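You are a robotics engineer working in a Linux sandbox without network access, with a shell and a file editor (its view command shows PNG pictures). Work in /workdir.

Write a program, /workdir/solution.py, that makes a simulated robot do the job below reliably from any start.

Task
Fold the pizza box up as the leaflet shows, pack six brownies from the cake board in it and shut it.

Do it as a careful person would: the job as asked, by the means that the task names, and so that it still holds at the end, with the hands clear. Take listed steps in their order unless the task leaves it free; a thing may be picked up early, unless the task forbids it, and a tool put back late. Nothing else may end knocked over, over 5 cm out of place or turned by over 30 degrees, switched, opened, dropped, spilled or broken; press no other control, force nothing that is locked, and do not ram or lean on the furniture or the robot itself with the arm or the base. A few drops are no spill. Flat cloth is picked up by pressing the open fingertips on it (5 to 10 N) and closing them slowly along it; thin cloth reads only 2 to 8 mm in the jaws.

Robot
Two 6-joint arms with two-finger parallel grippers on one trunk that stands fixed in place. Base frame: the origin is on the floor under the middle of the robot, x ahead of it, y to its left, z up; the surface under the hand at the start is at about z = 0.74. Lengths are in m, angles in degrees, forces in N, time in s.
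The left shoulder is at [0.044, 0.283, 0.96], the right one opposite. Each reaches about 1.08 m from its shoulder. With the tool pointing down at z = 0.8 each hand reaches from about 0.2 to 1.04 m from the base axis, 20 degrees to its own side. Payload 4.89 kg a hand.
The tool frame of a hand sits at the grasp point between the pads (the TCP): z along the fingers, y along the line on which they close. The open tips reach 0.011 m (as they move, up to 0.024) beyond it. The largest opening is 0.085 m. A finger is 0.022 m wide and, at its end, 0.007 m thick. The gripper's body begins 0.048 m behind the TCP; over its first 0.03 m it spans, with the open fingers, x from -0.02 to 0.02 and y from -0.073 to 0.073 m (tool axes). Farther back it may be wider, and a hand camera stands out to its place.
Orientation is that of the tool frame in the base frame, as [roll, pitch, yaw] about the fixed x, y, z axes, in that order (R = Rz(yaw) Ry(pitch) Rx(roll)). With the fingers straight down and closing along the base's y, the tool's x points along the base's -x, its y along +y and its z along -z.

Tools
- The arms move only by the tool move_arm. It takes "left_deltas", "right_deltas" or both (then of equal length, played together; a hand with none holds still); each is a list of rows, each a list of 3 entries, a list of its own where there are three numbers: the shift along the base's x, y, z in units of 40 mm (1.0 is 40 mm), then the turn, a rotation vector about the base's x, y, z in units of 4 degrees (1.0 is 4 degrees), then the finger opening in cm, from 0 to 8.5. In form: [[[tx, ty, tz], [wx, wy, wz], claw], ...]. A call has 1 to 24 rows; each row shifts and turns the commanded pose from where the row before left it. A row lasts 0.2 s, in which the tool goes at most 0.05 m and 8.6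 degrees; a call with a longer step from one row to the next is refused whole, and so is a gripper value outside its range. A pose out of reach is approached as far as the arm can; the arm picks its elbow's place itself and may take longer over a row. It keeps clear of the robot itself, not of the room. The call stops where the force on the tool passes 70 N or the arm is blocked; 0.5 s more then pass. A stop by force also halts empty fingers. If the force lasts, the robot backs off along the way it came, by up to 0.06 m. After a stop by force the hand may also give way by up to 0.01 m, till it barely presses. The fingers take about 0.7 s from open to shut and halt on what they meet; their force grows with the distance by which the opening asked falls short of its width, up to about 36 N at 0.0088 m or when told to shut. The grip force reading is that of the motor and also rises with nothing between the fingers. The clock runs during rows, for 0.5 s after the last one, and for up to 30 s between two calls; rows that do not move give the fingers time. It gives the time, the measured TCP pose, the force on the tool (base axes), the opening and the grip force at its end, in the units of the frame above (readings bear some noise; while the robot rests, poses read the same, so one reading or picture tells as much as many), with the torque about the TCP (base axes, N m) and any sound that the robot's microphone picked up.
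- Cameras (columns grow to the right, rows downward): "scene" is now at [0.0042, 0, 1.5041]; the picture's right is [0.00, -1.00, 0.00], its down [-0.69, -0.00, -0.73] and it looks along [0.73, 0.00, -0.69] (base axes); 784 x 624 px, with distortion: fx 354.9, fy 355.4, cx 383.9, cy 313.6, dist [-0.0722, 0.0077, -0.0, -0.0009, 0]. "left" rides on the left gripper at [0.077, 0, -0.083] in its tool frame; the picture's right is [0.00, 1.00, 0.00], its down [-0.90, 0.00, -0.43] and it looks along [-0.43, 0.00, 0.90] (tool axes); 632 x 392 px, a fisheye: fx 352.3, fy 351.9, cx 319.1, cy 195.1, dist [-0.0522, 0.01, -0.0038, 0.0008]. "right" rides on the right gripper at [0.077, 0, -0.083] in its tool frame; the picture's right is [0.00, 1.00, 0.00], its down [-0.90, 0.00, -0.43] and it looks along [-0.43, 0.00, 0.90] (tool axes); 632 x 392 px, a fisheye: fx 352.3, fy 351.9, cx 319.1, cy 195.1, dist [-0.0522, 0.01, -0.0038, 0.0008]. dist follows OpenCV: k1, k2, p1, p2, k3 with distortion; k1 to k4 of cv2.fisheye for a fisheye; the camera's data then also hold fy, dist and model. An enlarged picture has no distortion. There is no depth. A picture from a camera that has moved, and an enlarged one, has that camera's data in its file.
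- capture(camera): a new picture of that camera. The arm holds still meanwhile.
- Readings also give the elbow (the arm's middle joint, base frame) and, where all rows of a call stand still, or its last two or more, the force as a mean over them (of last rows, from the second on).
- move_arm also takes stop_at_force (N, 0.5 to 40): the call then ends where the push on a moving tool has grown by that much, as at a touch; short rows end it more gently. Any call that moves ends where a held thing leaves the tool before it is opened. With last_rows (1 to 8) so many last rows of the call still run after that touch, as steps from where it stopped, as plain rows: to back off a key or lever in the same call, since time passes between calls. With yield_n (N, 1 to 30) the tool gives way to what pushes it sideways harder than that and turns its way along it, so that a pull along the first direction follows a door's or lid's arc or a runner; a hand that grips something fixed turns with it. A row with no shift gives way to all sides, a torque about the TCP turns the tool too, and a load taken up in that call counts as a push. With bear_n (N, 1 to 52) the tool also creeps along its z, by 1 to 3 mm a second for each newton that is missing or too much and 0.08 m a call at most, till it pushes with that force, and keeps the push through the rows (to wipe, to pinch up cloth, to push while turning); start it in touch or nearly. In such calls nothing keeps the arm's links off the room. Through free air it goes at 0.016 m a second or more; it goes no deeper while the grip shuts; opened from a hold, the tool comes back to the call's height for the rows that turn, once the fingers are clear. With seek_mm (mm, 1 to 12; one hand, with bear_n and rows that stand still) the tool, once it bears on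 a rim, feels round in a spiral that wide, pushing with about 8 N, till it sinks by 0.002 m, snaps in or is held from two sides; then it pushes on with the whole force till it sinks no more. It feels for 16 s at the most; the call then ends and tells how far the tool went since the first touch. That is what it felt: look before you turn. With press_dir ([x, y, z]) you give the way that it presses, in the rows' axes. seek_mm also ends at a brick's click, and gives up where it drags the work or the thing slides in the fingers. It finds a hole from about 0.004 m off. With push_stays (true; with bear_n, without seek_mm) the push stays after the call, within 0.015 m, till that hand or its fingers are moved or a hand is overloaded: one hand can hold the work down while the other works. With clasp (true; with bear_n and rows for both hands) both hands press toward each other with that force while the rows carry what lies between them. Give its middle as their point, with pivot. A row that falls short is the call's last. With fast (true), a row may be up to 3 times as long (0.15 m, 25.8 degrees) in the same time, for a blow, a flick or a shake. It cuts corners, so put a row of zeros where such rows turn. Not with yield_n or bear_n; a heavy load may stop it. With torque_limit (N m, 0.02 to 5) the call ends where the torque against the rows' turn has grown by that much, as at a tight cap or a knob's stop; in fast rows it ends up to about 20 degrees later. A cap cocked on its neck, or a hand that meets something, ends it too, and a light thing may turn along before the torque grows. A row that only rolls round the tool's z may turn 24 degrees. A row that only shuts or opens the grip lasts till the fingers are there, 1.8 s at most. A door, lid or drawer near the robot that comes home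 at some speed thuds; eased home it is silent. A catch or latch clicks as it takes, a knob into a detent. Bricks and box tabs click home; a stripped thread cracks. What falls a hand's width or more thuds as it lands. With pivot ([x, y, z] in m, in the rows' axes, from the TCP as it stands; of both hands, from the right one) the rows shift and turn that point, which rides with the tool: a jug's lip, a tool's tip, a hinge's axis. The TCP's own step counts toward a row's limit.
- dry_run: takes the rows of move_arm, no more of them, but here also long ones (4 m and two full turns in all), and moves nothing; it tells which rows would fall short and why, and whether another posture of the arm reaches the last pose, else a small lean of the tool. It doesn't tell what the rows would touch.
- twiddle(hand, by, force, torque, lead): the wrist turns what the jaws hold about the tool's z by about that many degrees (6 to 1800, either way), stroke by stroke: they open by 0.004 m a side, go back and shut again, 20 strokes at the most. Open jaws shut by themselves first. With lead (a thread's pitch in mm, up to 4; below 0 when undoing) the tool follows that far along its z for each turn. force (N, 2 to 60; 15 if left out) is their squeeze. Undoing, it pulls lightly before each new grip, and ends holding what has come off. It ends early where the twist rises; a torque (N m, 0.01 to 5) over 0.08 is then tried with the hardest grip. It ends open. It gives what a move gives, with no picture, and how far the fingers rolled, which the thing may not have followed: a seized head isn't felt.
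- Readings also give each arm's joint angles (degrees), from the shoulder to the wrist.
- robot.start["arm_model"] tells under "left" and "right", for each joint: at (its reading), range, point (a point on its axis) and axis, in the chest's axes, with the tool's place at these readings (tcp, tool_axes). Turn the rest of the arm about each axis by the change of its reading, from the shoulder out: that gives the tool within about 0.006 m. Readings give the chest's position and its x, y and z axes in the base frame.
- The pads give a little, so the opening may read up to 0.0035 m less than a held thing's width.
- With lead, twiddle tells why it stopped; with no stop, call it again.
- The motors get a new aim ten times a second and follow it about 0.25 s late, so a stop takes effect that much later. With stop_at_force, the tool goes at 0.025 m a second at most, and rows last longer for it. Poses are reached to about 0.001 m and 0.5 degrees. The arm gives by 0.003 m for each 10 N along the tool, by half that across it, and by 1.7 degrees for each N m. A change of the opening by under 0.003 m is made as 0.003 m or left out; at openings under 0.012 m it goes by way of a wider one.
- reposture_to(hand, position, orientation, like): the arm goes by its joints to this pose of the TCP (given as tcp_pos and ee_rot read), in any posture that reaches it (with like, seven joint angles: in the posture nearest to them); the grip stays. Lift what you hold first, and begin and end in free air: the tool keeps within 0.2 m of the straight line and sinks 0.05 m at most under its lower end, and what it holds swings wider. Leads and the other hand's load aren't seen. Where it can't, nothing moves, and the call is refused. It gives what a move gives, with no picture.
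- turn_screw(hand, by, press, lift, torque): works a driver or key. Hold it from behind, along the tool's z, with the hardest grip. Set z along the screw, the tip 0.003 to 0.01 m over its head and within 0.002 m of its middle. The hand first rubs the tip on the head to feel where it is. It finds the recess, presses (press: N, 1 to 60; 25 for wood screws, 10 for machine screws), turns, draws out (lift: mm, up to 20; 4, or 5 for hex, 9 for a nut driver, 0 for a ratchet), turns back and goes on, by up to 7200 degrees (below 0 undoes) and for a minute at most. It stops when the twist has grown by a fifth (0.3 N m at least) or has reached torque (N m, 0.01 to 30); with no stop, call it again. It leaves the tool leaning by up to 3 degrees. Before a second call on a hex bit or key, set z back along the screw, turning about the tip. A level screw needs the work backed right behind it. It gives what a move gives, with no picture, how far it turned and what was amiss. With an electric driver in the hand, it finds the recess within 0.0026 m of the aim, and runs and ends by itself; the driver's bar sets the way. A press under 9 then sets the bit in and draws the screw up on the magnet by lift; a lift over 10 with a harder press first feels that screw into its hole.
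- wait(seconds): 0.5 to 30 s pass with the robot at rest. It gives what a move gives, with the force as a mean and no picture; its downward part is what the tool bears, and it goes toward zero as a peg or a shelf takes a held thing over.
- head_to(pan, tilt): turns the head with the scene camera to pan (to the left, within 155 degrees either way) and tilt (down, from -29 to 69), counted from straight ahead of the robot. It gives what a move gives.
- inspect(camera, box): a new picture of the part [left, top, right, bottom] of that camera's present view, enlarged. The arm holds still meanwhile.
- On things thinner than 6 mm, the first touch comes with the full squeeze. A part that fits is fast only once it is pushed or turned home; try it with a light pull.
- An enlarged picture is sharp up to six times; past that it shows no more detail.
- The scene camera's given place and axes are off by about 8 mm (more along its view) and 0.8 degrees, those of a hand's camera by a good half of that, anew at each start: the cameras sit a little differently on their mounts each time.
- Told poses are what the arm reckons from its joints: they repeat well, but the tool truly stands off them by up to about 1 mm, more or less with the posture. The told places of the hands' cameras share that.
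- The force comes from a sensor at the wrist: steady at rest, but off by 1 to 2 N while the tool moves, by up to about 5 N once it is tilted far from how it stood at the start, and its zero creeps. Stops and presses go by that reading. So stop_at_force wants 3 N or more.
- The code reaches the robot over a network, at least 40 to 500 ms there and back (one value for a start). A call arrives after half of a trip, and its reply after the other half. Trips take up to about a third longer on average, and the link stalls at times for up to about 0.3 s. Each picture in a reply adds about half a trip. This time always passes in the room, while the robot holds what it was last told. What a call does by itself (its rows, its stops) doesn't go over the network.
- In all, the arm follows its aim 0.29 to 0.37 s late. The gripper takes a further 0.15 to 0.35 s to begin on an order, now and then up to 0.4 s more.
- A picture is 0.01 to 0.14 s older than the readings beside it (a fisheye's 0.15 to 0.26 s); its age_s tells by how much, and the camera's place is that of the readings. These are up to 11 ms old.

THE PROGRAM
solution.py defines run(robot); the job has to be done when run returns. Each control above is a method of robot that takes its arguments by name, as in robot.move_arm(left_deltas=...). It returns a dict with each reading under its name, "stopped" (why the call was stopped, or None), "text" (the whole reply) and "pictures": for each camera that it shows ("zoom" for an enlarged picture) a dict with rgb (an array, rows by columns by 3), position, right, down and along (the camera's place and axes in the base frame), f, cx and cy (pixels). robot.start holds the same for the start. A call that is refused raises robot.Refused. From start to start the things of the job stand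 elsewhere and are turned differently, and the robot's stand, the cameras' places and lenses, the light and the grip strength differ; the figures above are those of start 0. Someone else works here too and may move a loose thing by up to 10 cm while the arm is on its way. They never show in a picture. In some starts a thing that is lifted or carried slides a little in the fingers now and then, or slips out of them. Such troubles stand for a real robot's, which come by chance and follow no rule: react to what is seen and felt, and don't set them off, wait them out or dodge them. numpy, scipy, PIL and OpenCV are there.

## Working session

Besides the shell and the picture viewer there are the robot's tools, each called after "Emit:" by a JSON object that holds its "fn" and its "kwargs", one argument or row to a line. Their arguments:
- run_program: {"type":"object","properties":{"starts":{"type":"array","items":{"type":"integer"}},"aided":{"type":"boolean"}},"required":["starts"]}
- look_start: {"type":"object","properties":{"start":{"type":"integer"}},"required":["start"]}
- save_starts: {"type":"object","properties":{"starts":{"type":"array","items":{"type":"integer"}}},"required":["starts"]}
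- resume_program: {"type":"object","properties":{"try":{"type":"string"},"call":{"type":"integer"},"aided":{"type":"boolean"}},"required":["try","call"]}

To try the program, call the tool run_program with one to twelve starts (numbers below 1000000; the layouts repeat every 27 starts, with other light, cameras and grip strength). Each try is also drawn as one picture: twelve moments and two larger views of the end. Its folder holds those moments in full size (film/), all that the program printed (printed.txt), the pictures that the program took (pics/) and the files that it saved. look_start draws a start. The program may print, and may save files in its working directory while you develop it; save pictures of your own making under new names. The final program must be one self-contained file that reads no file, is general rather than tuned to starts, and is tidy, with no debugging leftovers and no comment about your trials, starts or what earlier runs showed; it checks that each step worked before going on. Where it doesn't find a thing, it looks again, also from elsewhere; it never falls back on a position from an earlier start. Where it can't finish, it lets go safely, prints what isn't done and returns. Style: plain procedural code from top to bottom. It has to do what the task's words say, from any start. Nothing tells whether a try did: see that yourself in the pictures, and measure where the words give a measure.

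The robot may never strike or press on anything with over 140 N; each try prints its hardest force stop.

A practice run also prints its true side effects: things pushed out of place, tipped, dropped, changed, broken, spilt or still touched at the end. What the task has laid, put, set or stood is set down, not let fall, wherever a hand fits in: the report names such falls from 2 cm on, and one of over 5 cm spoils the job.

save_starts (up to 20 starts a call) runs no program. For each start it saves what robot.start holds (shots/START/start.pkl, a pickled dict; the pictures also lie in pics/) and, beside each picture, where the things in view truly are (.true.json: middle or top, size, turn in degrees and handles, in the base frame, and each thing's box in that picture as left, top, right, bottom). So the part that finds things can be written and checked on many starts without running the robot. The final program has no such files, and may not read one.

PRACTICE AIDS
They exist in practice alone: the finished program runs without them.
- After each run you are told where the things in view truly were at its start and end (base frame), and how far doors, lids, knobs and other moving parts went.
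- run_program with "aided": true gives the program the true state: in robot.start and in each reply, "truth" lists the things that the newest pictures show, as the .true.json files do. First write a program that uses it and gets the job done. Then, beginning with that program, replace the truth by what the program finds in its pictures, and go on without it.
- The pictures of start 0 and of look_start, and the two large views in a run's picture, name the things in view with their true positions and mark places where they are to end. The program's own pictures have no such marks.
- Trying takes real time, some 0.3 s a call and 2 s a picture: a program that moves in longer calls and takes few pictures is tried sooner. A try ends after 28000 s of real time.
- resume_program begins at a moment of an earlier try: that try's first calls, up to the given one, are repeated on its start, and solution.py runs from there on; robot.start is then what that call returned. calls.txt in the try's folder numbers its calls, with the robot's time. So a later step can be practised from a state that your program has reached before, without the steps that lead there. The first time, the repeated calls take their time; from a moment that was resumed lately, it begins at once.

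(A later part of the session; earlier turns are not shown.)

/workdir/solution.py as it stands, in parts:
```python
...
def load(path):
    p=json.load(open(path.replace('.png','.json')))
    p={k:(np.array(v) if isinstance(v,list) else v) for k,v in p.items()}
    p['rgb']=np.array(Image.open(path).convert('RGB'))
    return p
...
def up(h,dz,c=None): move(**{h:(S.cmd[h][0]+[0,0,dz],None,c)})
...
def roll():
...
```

View /workdir/o.jpg

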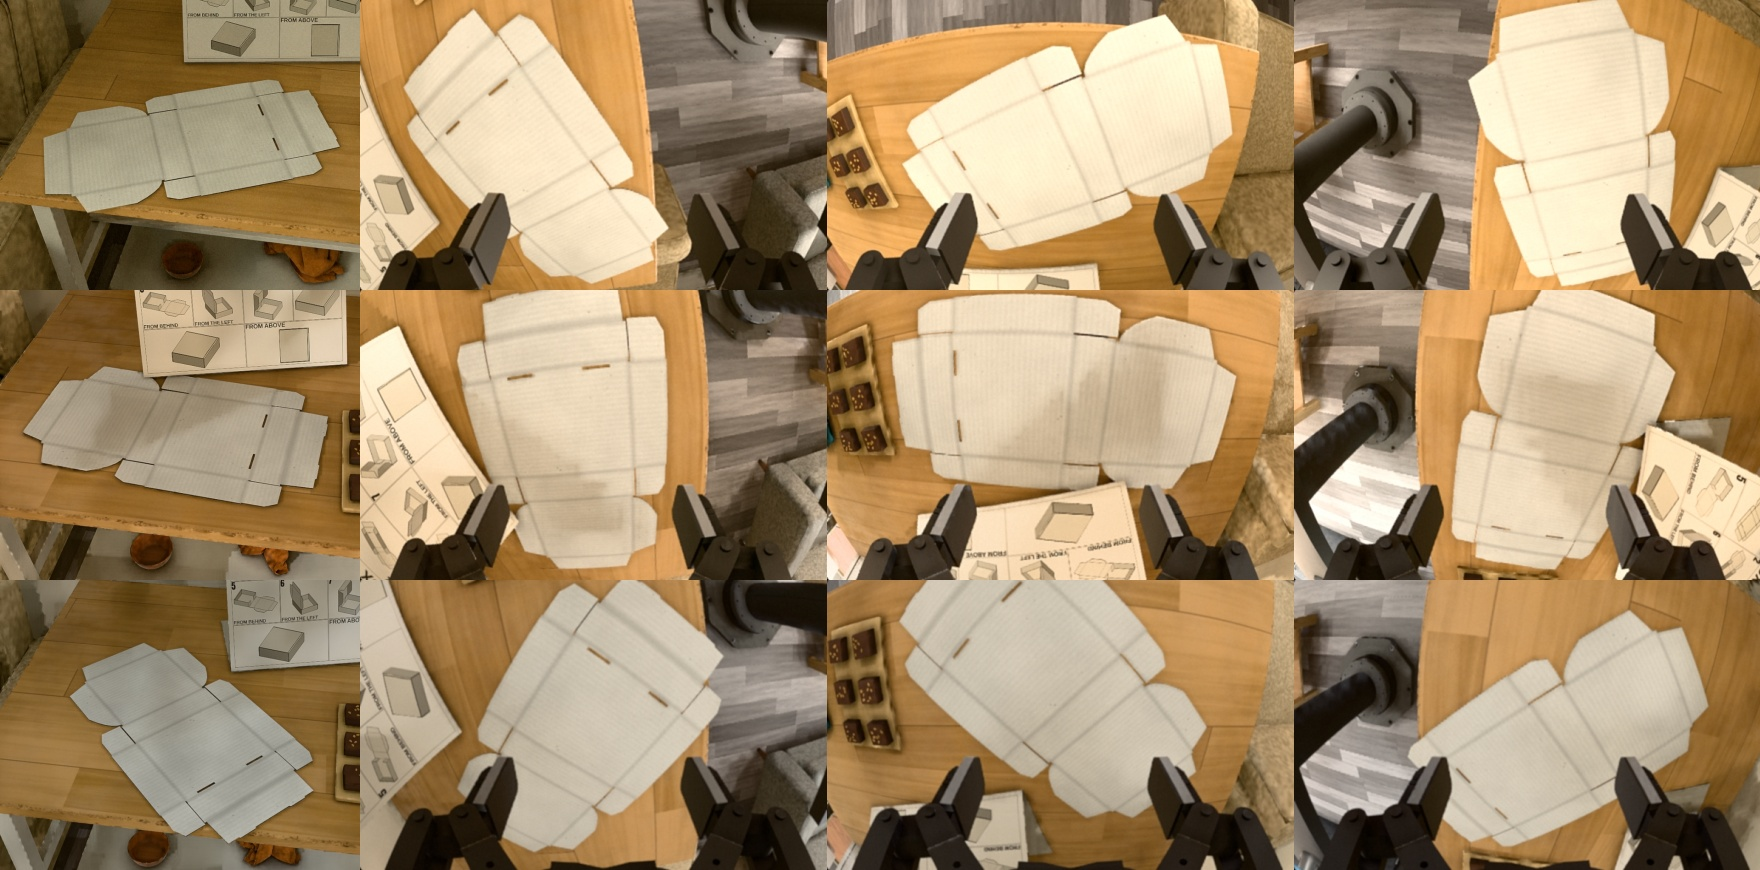

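```bash
mkdir -p /workdir/src; cd /workdir
cat > src/a_model.py <<'E'
"""Fold the pizza box, pack six brownies into it and shut it.

Box frame: the origin is on the table under the middle of the box's floor, X runs
across the box away from the robot, Y from the front wall to the lid, Z up.
Lengths are in m, angles in degrees, finger openings in cm.
"""
from types import SimpleNamespace

import cv2
import numpy as np
from scipy.optimize import least_squares
from scipy.spatial.transform import Rotation

EX, EY, EZ = np.eye(3)
TABLE = 0.74
CARD = 0.002
HALF_X, HALF_Y = 0.0964, 0.0856     # half size of the box's floor
WALL = 0.0526                       # height of the walls
WALL_TOP = 0.0057                   # strip between the front wall and the inner wall
INNER_X = 0.0915                    # half width of the inner wall
EAR_Y = 0.0827                      # creases of the ears
LID, WING_X = 0.1623, 0.092         # length and half width of the lid
BROWNIE, BROWNIE_HEIGHT, BOARD = 0.044, 0.02, 0.01

S = SimpleNamespace()


class Failed(Exception):
    """A step did not work and cannot be made good."""


# ---------------------------------------------------------------- geometry

def unit(v):
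    v = np.asarray(v, float)
    return v / np.linalg.norm(v)


def sin(deg):
    return np.sin(np.radians(deg))


def cos(deg):
    return np.cos(np.radians(deg))


def rot(axis, deg):
    x, y, z = unit(axis)
    k = np.array([[0, -z, y], [z, 0, -x], [-y, x, 0]])
    return np.eye(3) + sin(deg) * k + (1 - cos(deg)) * k @ k


def mirrored(half):
    return half + [(-x, y) for x, y in half[::-1]]


def make_panels():
    """name: (parent, point on the crease, direction away from it, outline on the flat blank)"""
    top = HALF_Y + WALL
    inner = top + WALL_TOP
    end = top + LID
    rim = HALF_X + WALL
    panels = {
        'floor': (None, None, None, mirrored([(HALF_X, -HALF_Y), (HALF_X, HALF_Y)])),
        'front': ('floor', (0, -HALF_Y), (0, -1), mirrored([(HALF_X, -top), (HALF_X, -HALF_Y)])),
        'top': ('front', (0, -top), (0, -1), mirrored([(INNER_X, -inner), (INNER_X, -top)])),
        'inner': ('top', (0, -inner), (0, -1), mirrored([(INNER_X, -0.196), (INNER_X, -inner)])),
        'back': ('floor', (0, HALF_Y), (0, 1), mirrored([(HALF_X, HALF_Y), (HALF_X, top)])),
        'lid': ('back', (0, top), (0, 1), mirrored([(WING_X, top), (WING_X, end)])),
        'flap': ('lid', (0, end), (0, 1), mirrored([(0.088, end), (0.078, 0.345)])),
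    }
    wing = [(0, 5.5), (9, 8.5), (18, 13.5), (26, 22.5), (32, 31), (45, 53.5), (45, 137.5), (0, 157.4)]
    ear = [(0.0985, EAR_Y), (rim, EAR_Y), (rim, 0.1225), (0.133, 0.1405), (0.0985, 0.1405)]
    for s in (-1, 1):
        side = [(HALF_X, -EAR_Y), (rim, -EAR_Y), (rim, EAR_Y), (HALF_X, EAR_Y)]
        panels['side', s] = ('floor', (s * HALF_X, 0), (s, 0), [(s * x, y) for x, y in side])
        panels['wing', s] = ('lid', (s * WING_X, 0), (s, 0),
                             [(s * (WING_X + t / 1000), top + y / 1000) for t, y in wing])
        for e in (-1, 1):
            panels['ear', s, e] = (('side', s), (0, e * EAR_Y), (0, e), [(s * x, e * y) for x, y in ear])
    return panels


def rim_points(outline, gap=0.004):
    """Points along a flat outline and the outward direction at each."""
    corners = np.array([(x, y, 0) for x, y in outline], float)
    points, outward = [], []
    for a, b in zip(corners, np.roll(corners, -1, 0)):
        n = max(1, int(np.linalg.norm(b - a) / gap))
        out = unit(np.cross(b - a, EZ))
        out *= np.sign(out @ (a - corners.mean(0)))
        points += [a + (b - a) * (i + 0.5) / n for i in range(n)]
        outward += [out] * n
    return np.array(points), np.array(outward)


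PANELS = make_panels()
RIMS = {name: rim_points(panel[3]) for name, panel in PANELS.items()}
HINGES = [name for name in PANELS if name != 'floor']


def panel_frames(box):
    """For each panel the turn and shift that take it from the flat blank into the room."""
    turn = rot(EZ, box['yaw'])
    frames = {'floor': (turn, np.array([box['x'], box['y'], TABLE + CARD / 2]))}
    for name in HINGES:
        parent, point, away, _ = PANELS[name]
        turn, shift = frames[parent]
        fold = rot((away[1], -away[0], 0), box[name])
        point = np.array([*point, 0])
        frames[name] = (turn @ fold, shift + turn @ (point - fold @ point))
    return frames
E
cat > src/b_vision.py <<'E'


# ---------------------------------------------------------------- vision

def camera_frame(pic, state):
    """Place and axes of a picture's camera, corrected for how it sits on its mount."""
    error = np.array([state[pic['camera'], i] for i in range(6)])
    axes = np.array([pic['right'], pic['down'], pic['along']], float)
    turn = Rotation.from_rotvec(error[3:], degrees=True).as_matrix()
    return pic['position'] + error[:3] @ axes, turn @ axes


def project(pic, state, points):
    place, axes = camera_frame(pic, state)
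    x, y, z = np.moveaxis((np.asarray(points) - place) @ axes.T, -1, 0)
    if pic.get('model') == 'fisheye':
        r = np.hypot(x, y) + 1e-9
        t = np.arctan2(r, z)
        scale = t * np.polyval([*pic['dist'][::-1], 1], t * t) / r
        a, b = x * scale, y * scale
    else:
        a, b = x / np.maximum(z, 1e-3), y / np.maximum(z, 1e-3)
        if 'dist' in pic:
            k1, k2, p1, p2, k3 = pic['dist']
            r2 = a * a + b * b
            scale = np.polyval([k3, k2, k1, 1], r2)
            a, b = (a * scale + 2 * p1 * a * b + p2 * (r2 + 2 * a * a),
                    b * scale + 2 * p2 * a * b + p1 * (r2 + 2 * b * b))
    return np.stack([pic['f'] * a + pic['cx'], pic.get('fy', pic['f']) * b + pic['cy']], -1)


def sample(image, uv):
    uv = uv.astype(np.float32)
    return cv2.remap(image, uv[..., 0], uv[..., 1], cv2.INTER_LINEAR)


def prepared(pic, camera):
    """Adds to a picture how card-like and how wood-like each pixel is."""
    pic = dict(pic, camera=camera, position=np.array(pic['position']))
    red, _, blue = cv2.split(cv2.GaussianBlur(pic['rgb'].astype(np.float32), (0, 0), 0.8))
    level = np.median(red)
    pic['whiteness'] = (blue - 0.55 * red) / level
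    pic['card'] = ((blue > 0.62 * red) & (blue < 1.25 * red) & (red > 0.4 * level)).astype(np.float32)
    pic['wood'] = ((blue < 0.56 * red) & (red > 0.35 * level)).astype(np.float32)
    return pic


def silhouette(pic, state, frames, to_pixels, shape):
    mask = np.zeros(shape, np.uint8)
    for name, (turn, shift) in frames.items():
        corners = np.array([(x, y, 0) for x, y in PANELS[name][3]])
        steps = np.linspace(0, 1, 4, endpoint=False)[:, None]
        dense = corners[:, None] + steps * (np.roll(corners, -1, 0) - corners)[:, None]
        uv = to_pixels(dense.reshape(-1, 3) @ turn.T + shift)
        cv2.fillPoly(mask, [np.round(uv * 8).astype(np.int32)], 1, shift=3)
    return mask


def find_edges(pic, state, reach):
    """Looks across the box's expected silhouette for the edge between card and wood.

    Returns per panel the points of its outline whose edge was found, the direction of the
    search and the edge's place along it; and the share of the outline that lies on wood.
    """
    frames = panel_frames(state)
    place, _ = camera_frame(pic, state)
    height, width = pic['card'].shape
    mask = silhouette(pic, state, frames, lambda p: project(pic, state, p), (height, width))
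    mask = mask.astype(np.float32)
    found, on_wood = {}, []
    for name, (turn, shift) in frames.items():
        points, outward = RIMS[name]
        facing = np.sign(turn[:, 2] @ (place - shift - turn @ points.mean(0)))
        points = points + facing * CARD / 2 * EZ
        room = points @ turn.T + shift
        uv = project(pic, state, room)
        along = project(pic, state, room + 0.001 * np.cross(outward, EZ) @ turn.T) - uv
        out = project(pic, state, room + 0.001 * outward @ turn.T) - uv
        normal = along[:, ::-1] * [1, -1] / (np.linalg.norm(along, axis=1)[:, None] + 1e-9)
        normal *= np.sign((normal * out).sum(1))[:, None]
        per_mm = 0.001 * pic['f'] / np.linalg.norm(room.mean(0) - place)
        near = max(3.0, 2.5 * per_mm)
        probe = sample(mask, uv[:, None] + normal[:, None] * np.array([-1, 1, 2])[:, None] * near)
        keep = (probe[:, 0] > 0.5) & (probe[:, 1:].max(1) < 0.5)
        keep &= ((uv > 6) & (uv < [width - 6, height - 6])).all(1)
        if not keep.any():
            continue
        points, uv, normal = points[keep], uv[keep], normal[keep]
        on_wood += list(sample(pic['wood'], (uv - normal * near)[:, None])[:, 0])
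        span = max(2.0, reach * 1000 * per_mm) + near
        offsets = np.arange(-span, span, 0.5)
        line = uv[:, None] + normal[:, None] * offsets[:, None]
        white, card, wood = (sample(pic[key], line) for key in ('whiteness', 'card', 'wood'))
        k = int(near * 2)
        drop = (white[:, k - 3:-k - 3] - white[:, k + 3:-k + 3]) * (card[:, :-2 * k] * wood[:, 2 * k:] > 0.5)
        best = np.clip(drop.argmax(1), 1, drop.shape[1] - 2)
        before, peak, after = (drop[np.arange(len(best)), best + i] for i in (-1, 0, 1))
        good = (peak > 0.1) & (before > 0) & (after > 0) & (peak >= np.maximum(before, after))
        edge = offsets[k + best] + 0.25 * (after - before) / (2 * peak - before - after + 1e-9)
        found[name] = (points[good], normal[good], ((normal * uv).sum(1) + edge)[good], per_mm)
    return found, np.mean(on_wood) if on_wood else 1.0


def fit(pics, state, spread, reaches=(0.012, 0.005, 0.002)):
    """Adjusts the entries of state named in spread (with their prior spreads) to the pictures.

    Returns the new state, each entry's remaining uncertainty and whether the outline matches.
    """
    keys, widths = list(spread), np.array(list(spread.values()))
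    prior = np.array([state[key] for key in keys])

    def at(steps):
        return {**state, **dict(zip(keys, prior + steps * widths))}

    def misses(steps, edges):
        trial = at(steps)
        frames = panel_frames(trial)
        result = [np.zeros(0)]
        for pic, (found, _) in zip(pics, edges):
            if not any(len(entry[0]) for entry in found.values()):
                continue
            room = np.vstack([found[n][0] @ frames[n][0].T + frames[n][1] for n in found])
            normal, place = (np.concatenate([entry[i] for entry in found.values()]) for i in (1, 2))
            per_mm = np.mean([entry[3] for entry in found.values()])
            result.append(((project(pic, trial, room) * normal).sum(1) - place) / per_mm)
        return np.concatenate(result)

    steps = np.zeros(len(keys))
    for reach in reaches:
        edges = [find_edges(pic, at(steps), reach) for pic in pics]
        soft = max(0.4, 200 * reach)
        result = least_squares(lambda x: np.r_[soft * np.arcsinh(misses(x, edges) / soft), 2 * x], steps)
        steps = result.x
    doubt = 2 * widths * np.sqrt(np.diag(np.linalg.inv(result.jac.T @ result.jac)))
    close = np.abs(misses(steps, edges)) < 1.2
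    matches = close.sum() > 25 * len(pics) and close.mean() > 0.6 and max(e[1] for e in edges) < 0.12
    return at(steps), dict(zip(keys, doubt)), matches


def search(pic, state, yaws, cell=0.004):
    """The place and turn on the whole table at which the box's silhouette covers card best."""
    xs, ys = np.arange(0.2, 1.4, cell), np.arange(-0.6, 1.0, cell)
    grid = np.stack([*np.meshgrid(xs, ys, indexing='ij'), np.full((len(xs), len(ys)), TABLE)], -1)
    uv = project(pic, state, grid)
    card, wood = sample(pic['card'], uv), sample(pic['wood'], uv)
    place, _ = camera_frame(pic, state)
    half = int(0.4 / cell)
    card, wood = (np.pad(image, half) for image in (card, wood))
    middle = np.array([state['x'], state['y']])

    def to_cells(points):
        seen = place + (points - place) * (TABLE - place[2]) / (points[:, 2:] - place[2])
        return ((seen[:, :2] - middle) / cell + half)[:, ::-1]

    best = (-np.inf, None)
    for yaw in yaws:
        mask = silhouette(pic, state, panel_frames({**state, 'yaw': yaw}), to_cells, (2 * half + 1,) * 2)
        ring = cv2.dilate(mask, np.ones((9, 9), np.uint8)) - mask
        inside = cv2.matchTemplate(card - 2 * wood, mask.astype(np.float32), cv2.TM_CCORR)
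        around = cv2.matchTemplate(wood, ring.astype(np.float32), cv2.TM_CCORR)
        _, score, _, (j, i) = cv2.minMaxLoc(inside / mask.sum() + around / ring.sum())
        if score > best[0]:
            best = (score, {**state, 'x': xs[i], 'y': ys[j], 'yaw': yaw})
    return best[1]
E
cat > dev/tv.py <<'E'
import pickle,sys,time
for f in ('a_model','b_vision'): exec(open('/workdir/src/%s.py'%f).read())
np.set_printoptions(precision=2,suppress=True,linewidth=170)
def fresh():
    st={'x':0.78,'y':0.2,'yaw':0.0,**{n:0.0 for n in HINGES}}
    st.update({(c,i):0.0 for c in ('scene','left','right') for i in range(6)}); return st
POSE={'x':0.03,'y':0.03,'yaw':5.0}
def cam(c,k): return {(c,i):k*(0.008 if i<3 else 0.8) for i in range(6)}
def calib(D):
    sc=prepared(D['scene'],'scene'); z=prepared(D['zoom'],'scene'); H=[prepared(p,'left') for p in D['hand']]
    t=time.time(); st=search(sc,fresh(),np.arange(-180,180,5.0)); t1=time.time()-t
    s1,_,ok1=fit([z],st,POSE,(0.025,0.012,0.005))
    s2,_,ok2=fit(H,s1,POSE,(0.035,0.02,0.01))
    s2,_,ok2=fit(H,s2,{**POSE,**cam('left',0.6)})
    s3,_,ok3=fit([z],s2,cam('scene',1),(0.04,0.025,0.012,0.005,0.002))
    print('search %.1fs all %.1fs'%(t1,time.time()-t),ok1,ok2,ok3)
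    return s3,s1,z,H
if __name__=='__main__':
  OUT={}
  for s in (5,11,13,15,17):
    D=pickle.load(open('/workdir/runs/045_start%d/D.pkl'%s,'rb'))
    st,s1,z,H=calib(D); OUT[s]=st
    yaw=np.degrees(np.arctan2(D['B'][1,0],D['B'][0,0]))
    for q in (s1,st): print(s,'err mm',1000*(np.array([q['x'],q['y']])-D['o'][:2]),'yaw %.2f'%(q['yaw']-yaw),end=' | ')
    print([np.array([st[c,i]*(1000 if i<3 else 1) for i in range(6)]) for c in ('left','scene')])
  pickle.dump(OUT,open('/tmp/cal.pkl','wb'))
E
python dev/tv.py
```

```text
search 0.9s all 2.0s False True True
5 err mm [14.05 10.19] yaw -0.45 | 5 err mm [-0.27  0.88] yaw -0.20 | [array([ 3.5 ,  1.63,  8.7 ,  0.21, -0.01, -0.03]), array([ 1.09,  0.27, -3.54,  0.55, -0.17,  0.14])]
search 0.8s all 1.8s False True True
11 err mm [ 15.72 -11.13] yaw -1.16 | 11 err mm [-1.14  0.9 ] yaw -0.60 | [array([-0.54, -0.37,  5.64, -0.41,  0.2 ,  0.21]), array([-4.58, -1.91, -7.42,  0.6 ,  0.47,  0.47])]
search 0.8s all 1.8s False True True
13 err mm [15.2  -2.48] yaw 0.22 | 13 err mm [-0.96  0.41] yaw 0.04 | [array([  4.06,  -1.31, -11.7 ,   0.04,   0.09,   0.06]), array([-2.03, -4.12,  1.21,  0.87,  0.32, -0.14])]
search 0.8s all 1.8s True True True
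15 err mm [11.85  5.99] yaw -0.63 | 15 err mm [0.2  0.72] yaw 0.08 | [array([ 5.13, -3.2 , -3.39,  0.3 ,  0.41,  0.24]), array([-4.02, -7.68, 22.01,  1.1 , -0.55,  0.62])]
search 0.8s all 1.7s True True True
17 err mm [ 2.33 -0.48] yaw 0.24 | 17 err mm [0.88 2.24] yaw 0.21 | [array([-1.33,  5.99, -6.76, -0.15, -0.23,  0.12]), array([-2.69, -2.95, -3.84,  0.21, -0.02, -0.11])]
```

```bash
cd /workdir; cat > dev/to.py <<'E'
exec(open('/workdir/dev/tv.py').read().split("if __name__")[0])
OUT=pickle.load(open('/tmp/cal.pkl','rb')); res=0.0004
X=np.arange(0.16,-0.16,-res); Y=np.arange(0.36,-0.21,-res); XX,YY=np.meshgrid(X,Y,indexing='ij'); ims=[]
R={}
for s in (5,11,13,17):
    D=pickle.load(open('/workdir/runs/045_start%d/D.pkl'%s,'rb')); st=OUT[s]; T,o=panel_frames(st)['floor']
    P=np.stack([XX,YY,0*XX+0.001],-1)@T.T+o
    for p,c in [(p,'left') for p in D['hand']]+[(D['zoom'],'scene')]:
        p=prepared(p,c); uv=project(p,st,P); im=sample(p['rgb'].astype(np.float32),uv); im/=np.median(im[300:500,800:1000],(0,1)); im[im[...,0]<0.3]=np.nan
        if c=='left': ims.append(im)
        f,_=find_edges(p,st,0.004); fr=panel_frames(st)
        for n,(pts,nor,pl,pm) in f.items():
            r=(pl-(project(p,st,pts@fr[n][0].T+fr[n][1])*nor).sum(1))/pm
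            for q,v in zip(pts,r):
                i=np.argmin(np.linalg.norm(RIMS[n][0][:,:2]-q[:2],axis=1)); R.setdefault((str(n),tuple(np.round(RIMS[n][1][i][:2],2))),{}).setdefault(c,[]).append(v)
for k in sorted(R): print(k[0],np.array(k[1]),{c:'%.2f/%d'%(np.median(v),len(v)) for c,v in R[k].items()})
im=np.clip(np.nan_to_num(np.nanmedian(ims,0))*220,0,255).astype(np.uint8).copy()
for n,p in PANELS.items(): cv2.polylines(im,[np.round(np.array([((0.36-y)/res,(0.16-x)/res) for x,y in p[3]])*8).astype(np.int32)],True,(255,0,0),1,cv2.LINE_AA,3)
cv2.imwrite('/workdir/o.png',im[...,::-1])
E
python dev/to.py 2>/dev/null | tr -d "'"
```

```text
(ear, -1, -1) [-1.  0.] {left: -1.66/87, scene: -1.33/36}
(ear, -1, -1) [-0.75 -0.66] {left: 1.28/48, scene: 0.90/18}
(ear, -1, -1) [ 0. -1.] {left: 2.18/70, scene: 2.94/31}
(ear, -1, 1) [-1. -0.] {left: -1.55/108, scene: -1.32/36}
(ear, -1, 1) [-0.75  0.66] {left: 0.75/72, scene: 0.76/24}
(ear, -1, 1) [-0.  1.] {left: 0.25/81, scene: 0.45/29}
(ear, 1, -1) [-0. -1.] {left: 2.49/60, scene: 2.80/32}
(ear, 1, -1) [ 0.75 -0.66] {left: 1.10/51, scene: 1.16/23}
(ear, 1, -1) [ 1. -0.] {left: -1.40/81, scene: -1.11/36}
(ear, 1, 1) [0. 1.] {left: 0.46/71, scene: 0.46/31}
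(ear, 1, 1) [0.75 0.66] {left: 0.77/58, scene: 0.70/24}
(ear, 1, 1) [1. 0.] {left: -1.47/83, scene: -1.10/36}
(side, -1) [-1. -0.] {left: -0.08/471, scene: -0.04/164}
(side, 1) [ 0. -1.] {scene: 1.34/1, left: 0.15/1}
(side, 1) [1. 0.] {left: -0.19/373, scene: -0.08/137}
(wing, -1) [-1. -0.] {left: 0.37/168, scene: 0.27/84}
(wing, -1) [-0.87 -0.5 ] {left: 0.88/71, scene: 0.51/24}
(wing, -1) [-0.82 -0.58] {left: 1.13/24, scene: 0.80/8}
(wing, -1) [-0.75 -0.66] {left: 1.08/36, scene: 0.80/12}
(wing, -1) [-0.49 -0.87] {left: 1.44/18, scene: 1.15/8}
(wing, -1) [-0.4   0.91] {left: 0.31/117, scene: 0.39/47}
(wing, -1) [-0.32 -0.95] {left: 1.15/7, scene: 1.42/7}
(wing, 1) [ 0.32 -0.95] {scene: 0.71/2, left: 0.58/3}
(wing, 1) [0.4  0.91] {left: 0.33/139, scene: 0.48/48}
(wing, 1) [ 0.49 -0.87] {left: 1.14/18, scene: 1.26/8}
(wing, 1) [ 0.75 -0.66] {left: 1.03/33, scene: 0.76/12}
(wing, 1) [ 0.82 -0.58] {left: 0.76/22, scene: 0.71/8}
(wing, 1) [ 0.87 -0.5 ] {left: 0.57/66, scene: 0.53/24}
(wing, 1) [1. 0.] {left: 0.35/237, scene: 0.37/84}
back [0. 1.] {left: 0.31/1, scene: 0.26/4}
flap [-0.98  0.22] {left: -0.70/124, scene: -0.75/43}
flap [0. 1.] {left: 0.06/342, scene: -0.08/153}
flap [0.98 0.22] {left: -0.61/111, scene: -0.51/44}
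front [ 0. -1.] {left: 1.18/15, scene: 1.28/5}
inner [-1.  0.] {left: 1.20/102, scene: 1.07/47}
inner [ 0. -1.] {left: -0.09/423, scene: -0.20/176}
inner [1. 0.] {left: 0.55/103, scene: 0.64/51}
lid [-1.  0.] {left: 1.32/21, scene: 1.33/8}
lid [0. 1.] {left: 0.15/32, scene: 0.15/9}
lid [1. 0.] {left: 0.64/27, scene: 0.66/9}
top [-1.  0.] {left: 2.32/8, scene: 2.45/2}
top [ 0. -1.] {left: -1.30/1}
top [1. 0.] {left: 1.36/6, scene: 1.10/2}
```

View /workdir/o.png

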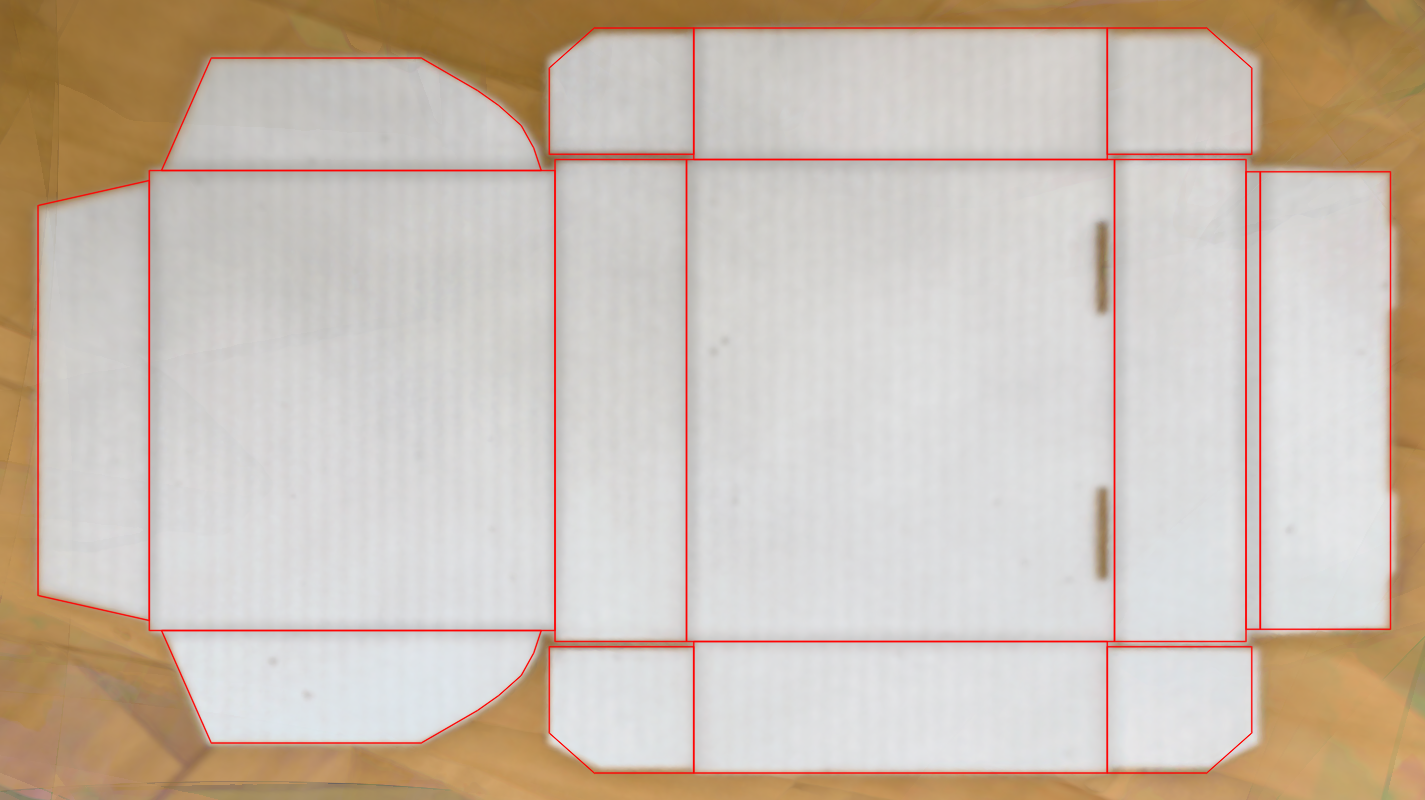

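```bash
cd /workdir && ls -la . src dev | head -120
```

```text
.:
total 9664
drwxr-xr-x  8 agent agent    4096 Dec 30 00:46 .
drwxr-xr-x 22 root  root     4096 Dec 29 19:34 ..
-rw-r--r--  1 agent agent 2145257 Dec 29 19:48 all0.png
-rw-r--r--  1 agent agent 1978387 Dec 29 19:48 all1.png
-rw-r--r--  1 agent agent 2039738 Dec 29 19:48 all2.png
drwxr-xr-x  2 agent agent    4096 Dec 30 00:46 dev
-rwxr-xr-x  1 agent agent     101 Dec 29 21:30 l
-rw-r--r--  1 agent agent 2227978 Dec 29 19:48 leaf.png
-rw-r--r--  1 agent agent  459022 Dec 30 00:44 o.jpg
-rw-r--r--  1 agent agent  961928 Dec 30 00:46 o.png
drwxr-xr-x  2 agent agent    4096 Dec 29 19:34 pics
drwxr-xr-x 49 agent agent    4096 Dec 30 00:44 runs
-rwxr-xr-x  1 agent agent     154 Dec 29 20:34 s
drwxr-xr-x 29 agent agent    4096 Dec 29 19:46 shots
-rw-r--r--  1 agent agent   22621 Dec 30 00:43 solution.py
drwxr-xr-x  2 agent agent    4096 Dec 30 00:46 src
drwxr-xr-x  3 agent agent    4096 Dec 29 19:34 start0

dev:
total 116
drwxr-xr-x 2 agent agent  4096 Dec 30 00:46 .
drwxr-xr-x 8 agent agent  4096 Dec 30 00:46 ..
-rw-r--r-- 1 agent agent   232 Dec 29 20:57 build.py
-rw-r--r-- 1 agent agent  1285 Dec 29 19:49 cam.py
-rw-r--r-- 1 agent agent  1206 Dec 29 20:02 e1.py
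-rw-r--r-- 1 agent agent   916 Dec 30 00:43 e10.py
-rw-r--r-- 1 agent agent  3449 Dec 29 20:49 e2.py
-rw-r--r-- 1 agent agent   568 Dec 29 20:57 e3.py
-rw-r--r-- 1 agent agent   142 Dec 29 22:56 e4.py
-rw-r--r-- 1 agent agent   754 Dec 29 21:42 e5.py
-rw-r--r-- 1 agent agent   630 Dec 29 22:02 e6.py
-rw-r--r-- 1 agent agent   398 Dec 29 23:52 e7.py
-rw-r--r-- 1 agent agent   392 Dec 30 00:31 e8.py
-rw-r--r-- 1 agent agent    92 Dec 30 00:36 e9.py
-rw-r--r-- 1 agent agent   641 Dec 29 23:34 ik.py
-rw-r--r-- 1 agent agent  4920 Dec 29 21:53 lib.py
-rw-r--r-- 1 agent agent  1500 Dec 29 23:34 reach.py
-rw-r--r-- 1 agent agent   746 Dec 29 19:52 sheet.py
-rw-r--r-- 1 agent agent 15525 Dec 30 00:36 st.py
-rw-r--r-- 1 agent agent 15525 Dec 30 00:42 st_ok044.py
-rw-r--r-- 1 agent agent  1435 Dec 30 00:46 to.py
-rw-r--r-- 1 agent agent  1425 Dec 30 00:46 tv.py

src:
total 24
drwxr-xr-x 2 agent agent 4096 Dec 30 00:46 .
drwxr-xr-x 8 agent agent 4096 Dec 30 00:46 ..
-rw-r--r-- 1 agent agent 4323 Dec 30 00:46 a_model.py
-rw-r--r-- 1 agent agent 8135 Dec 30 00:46 b_vision.py
```

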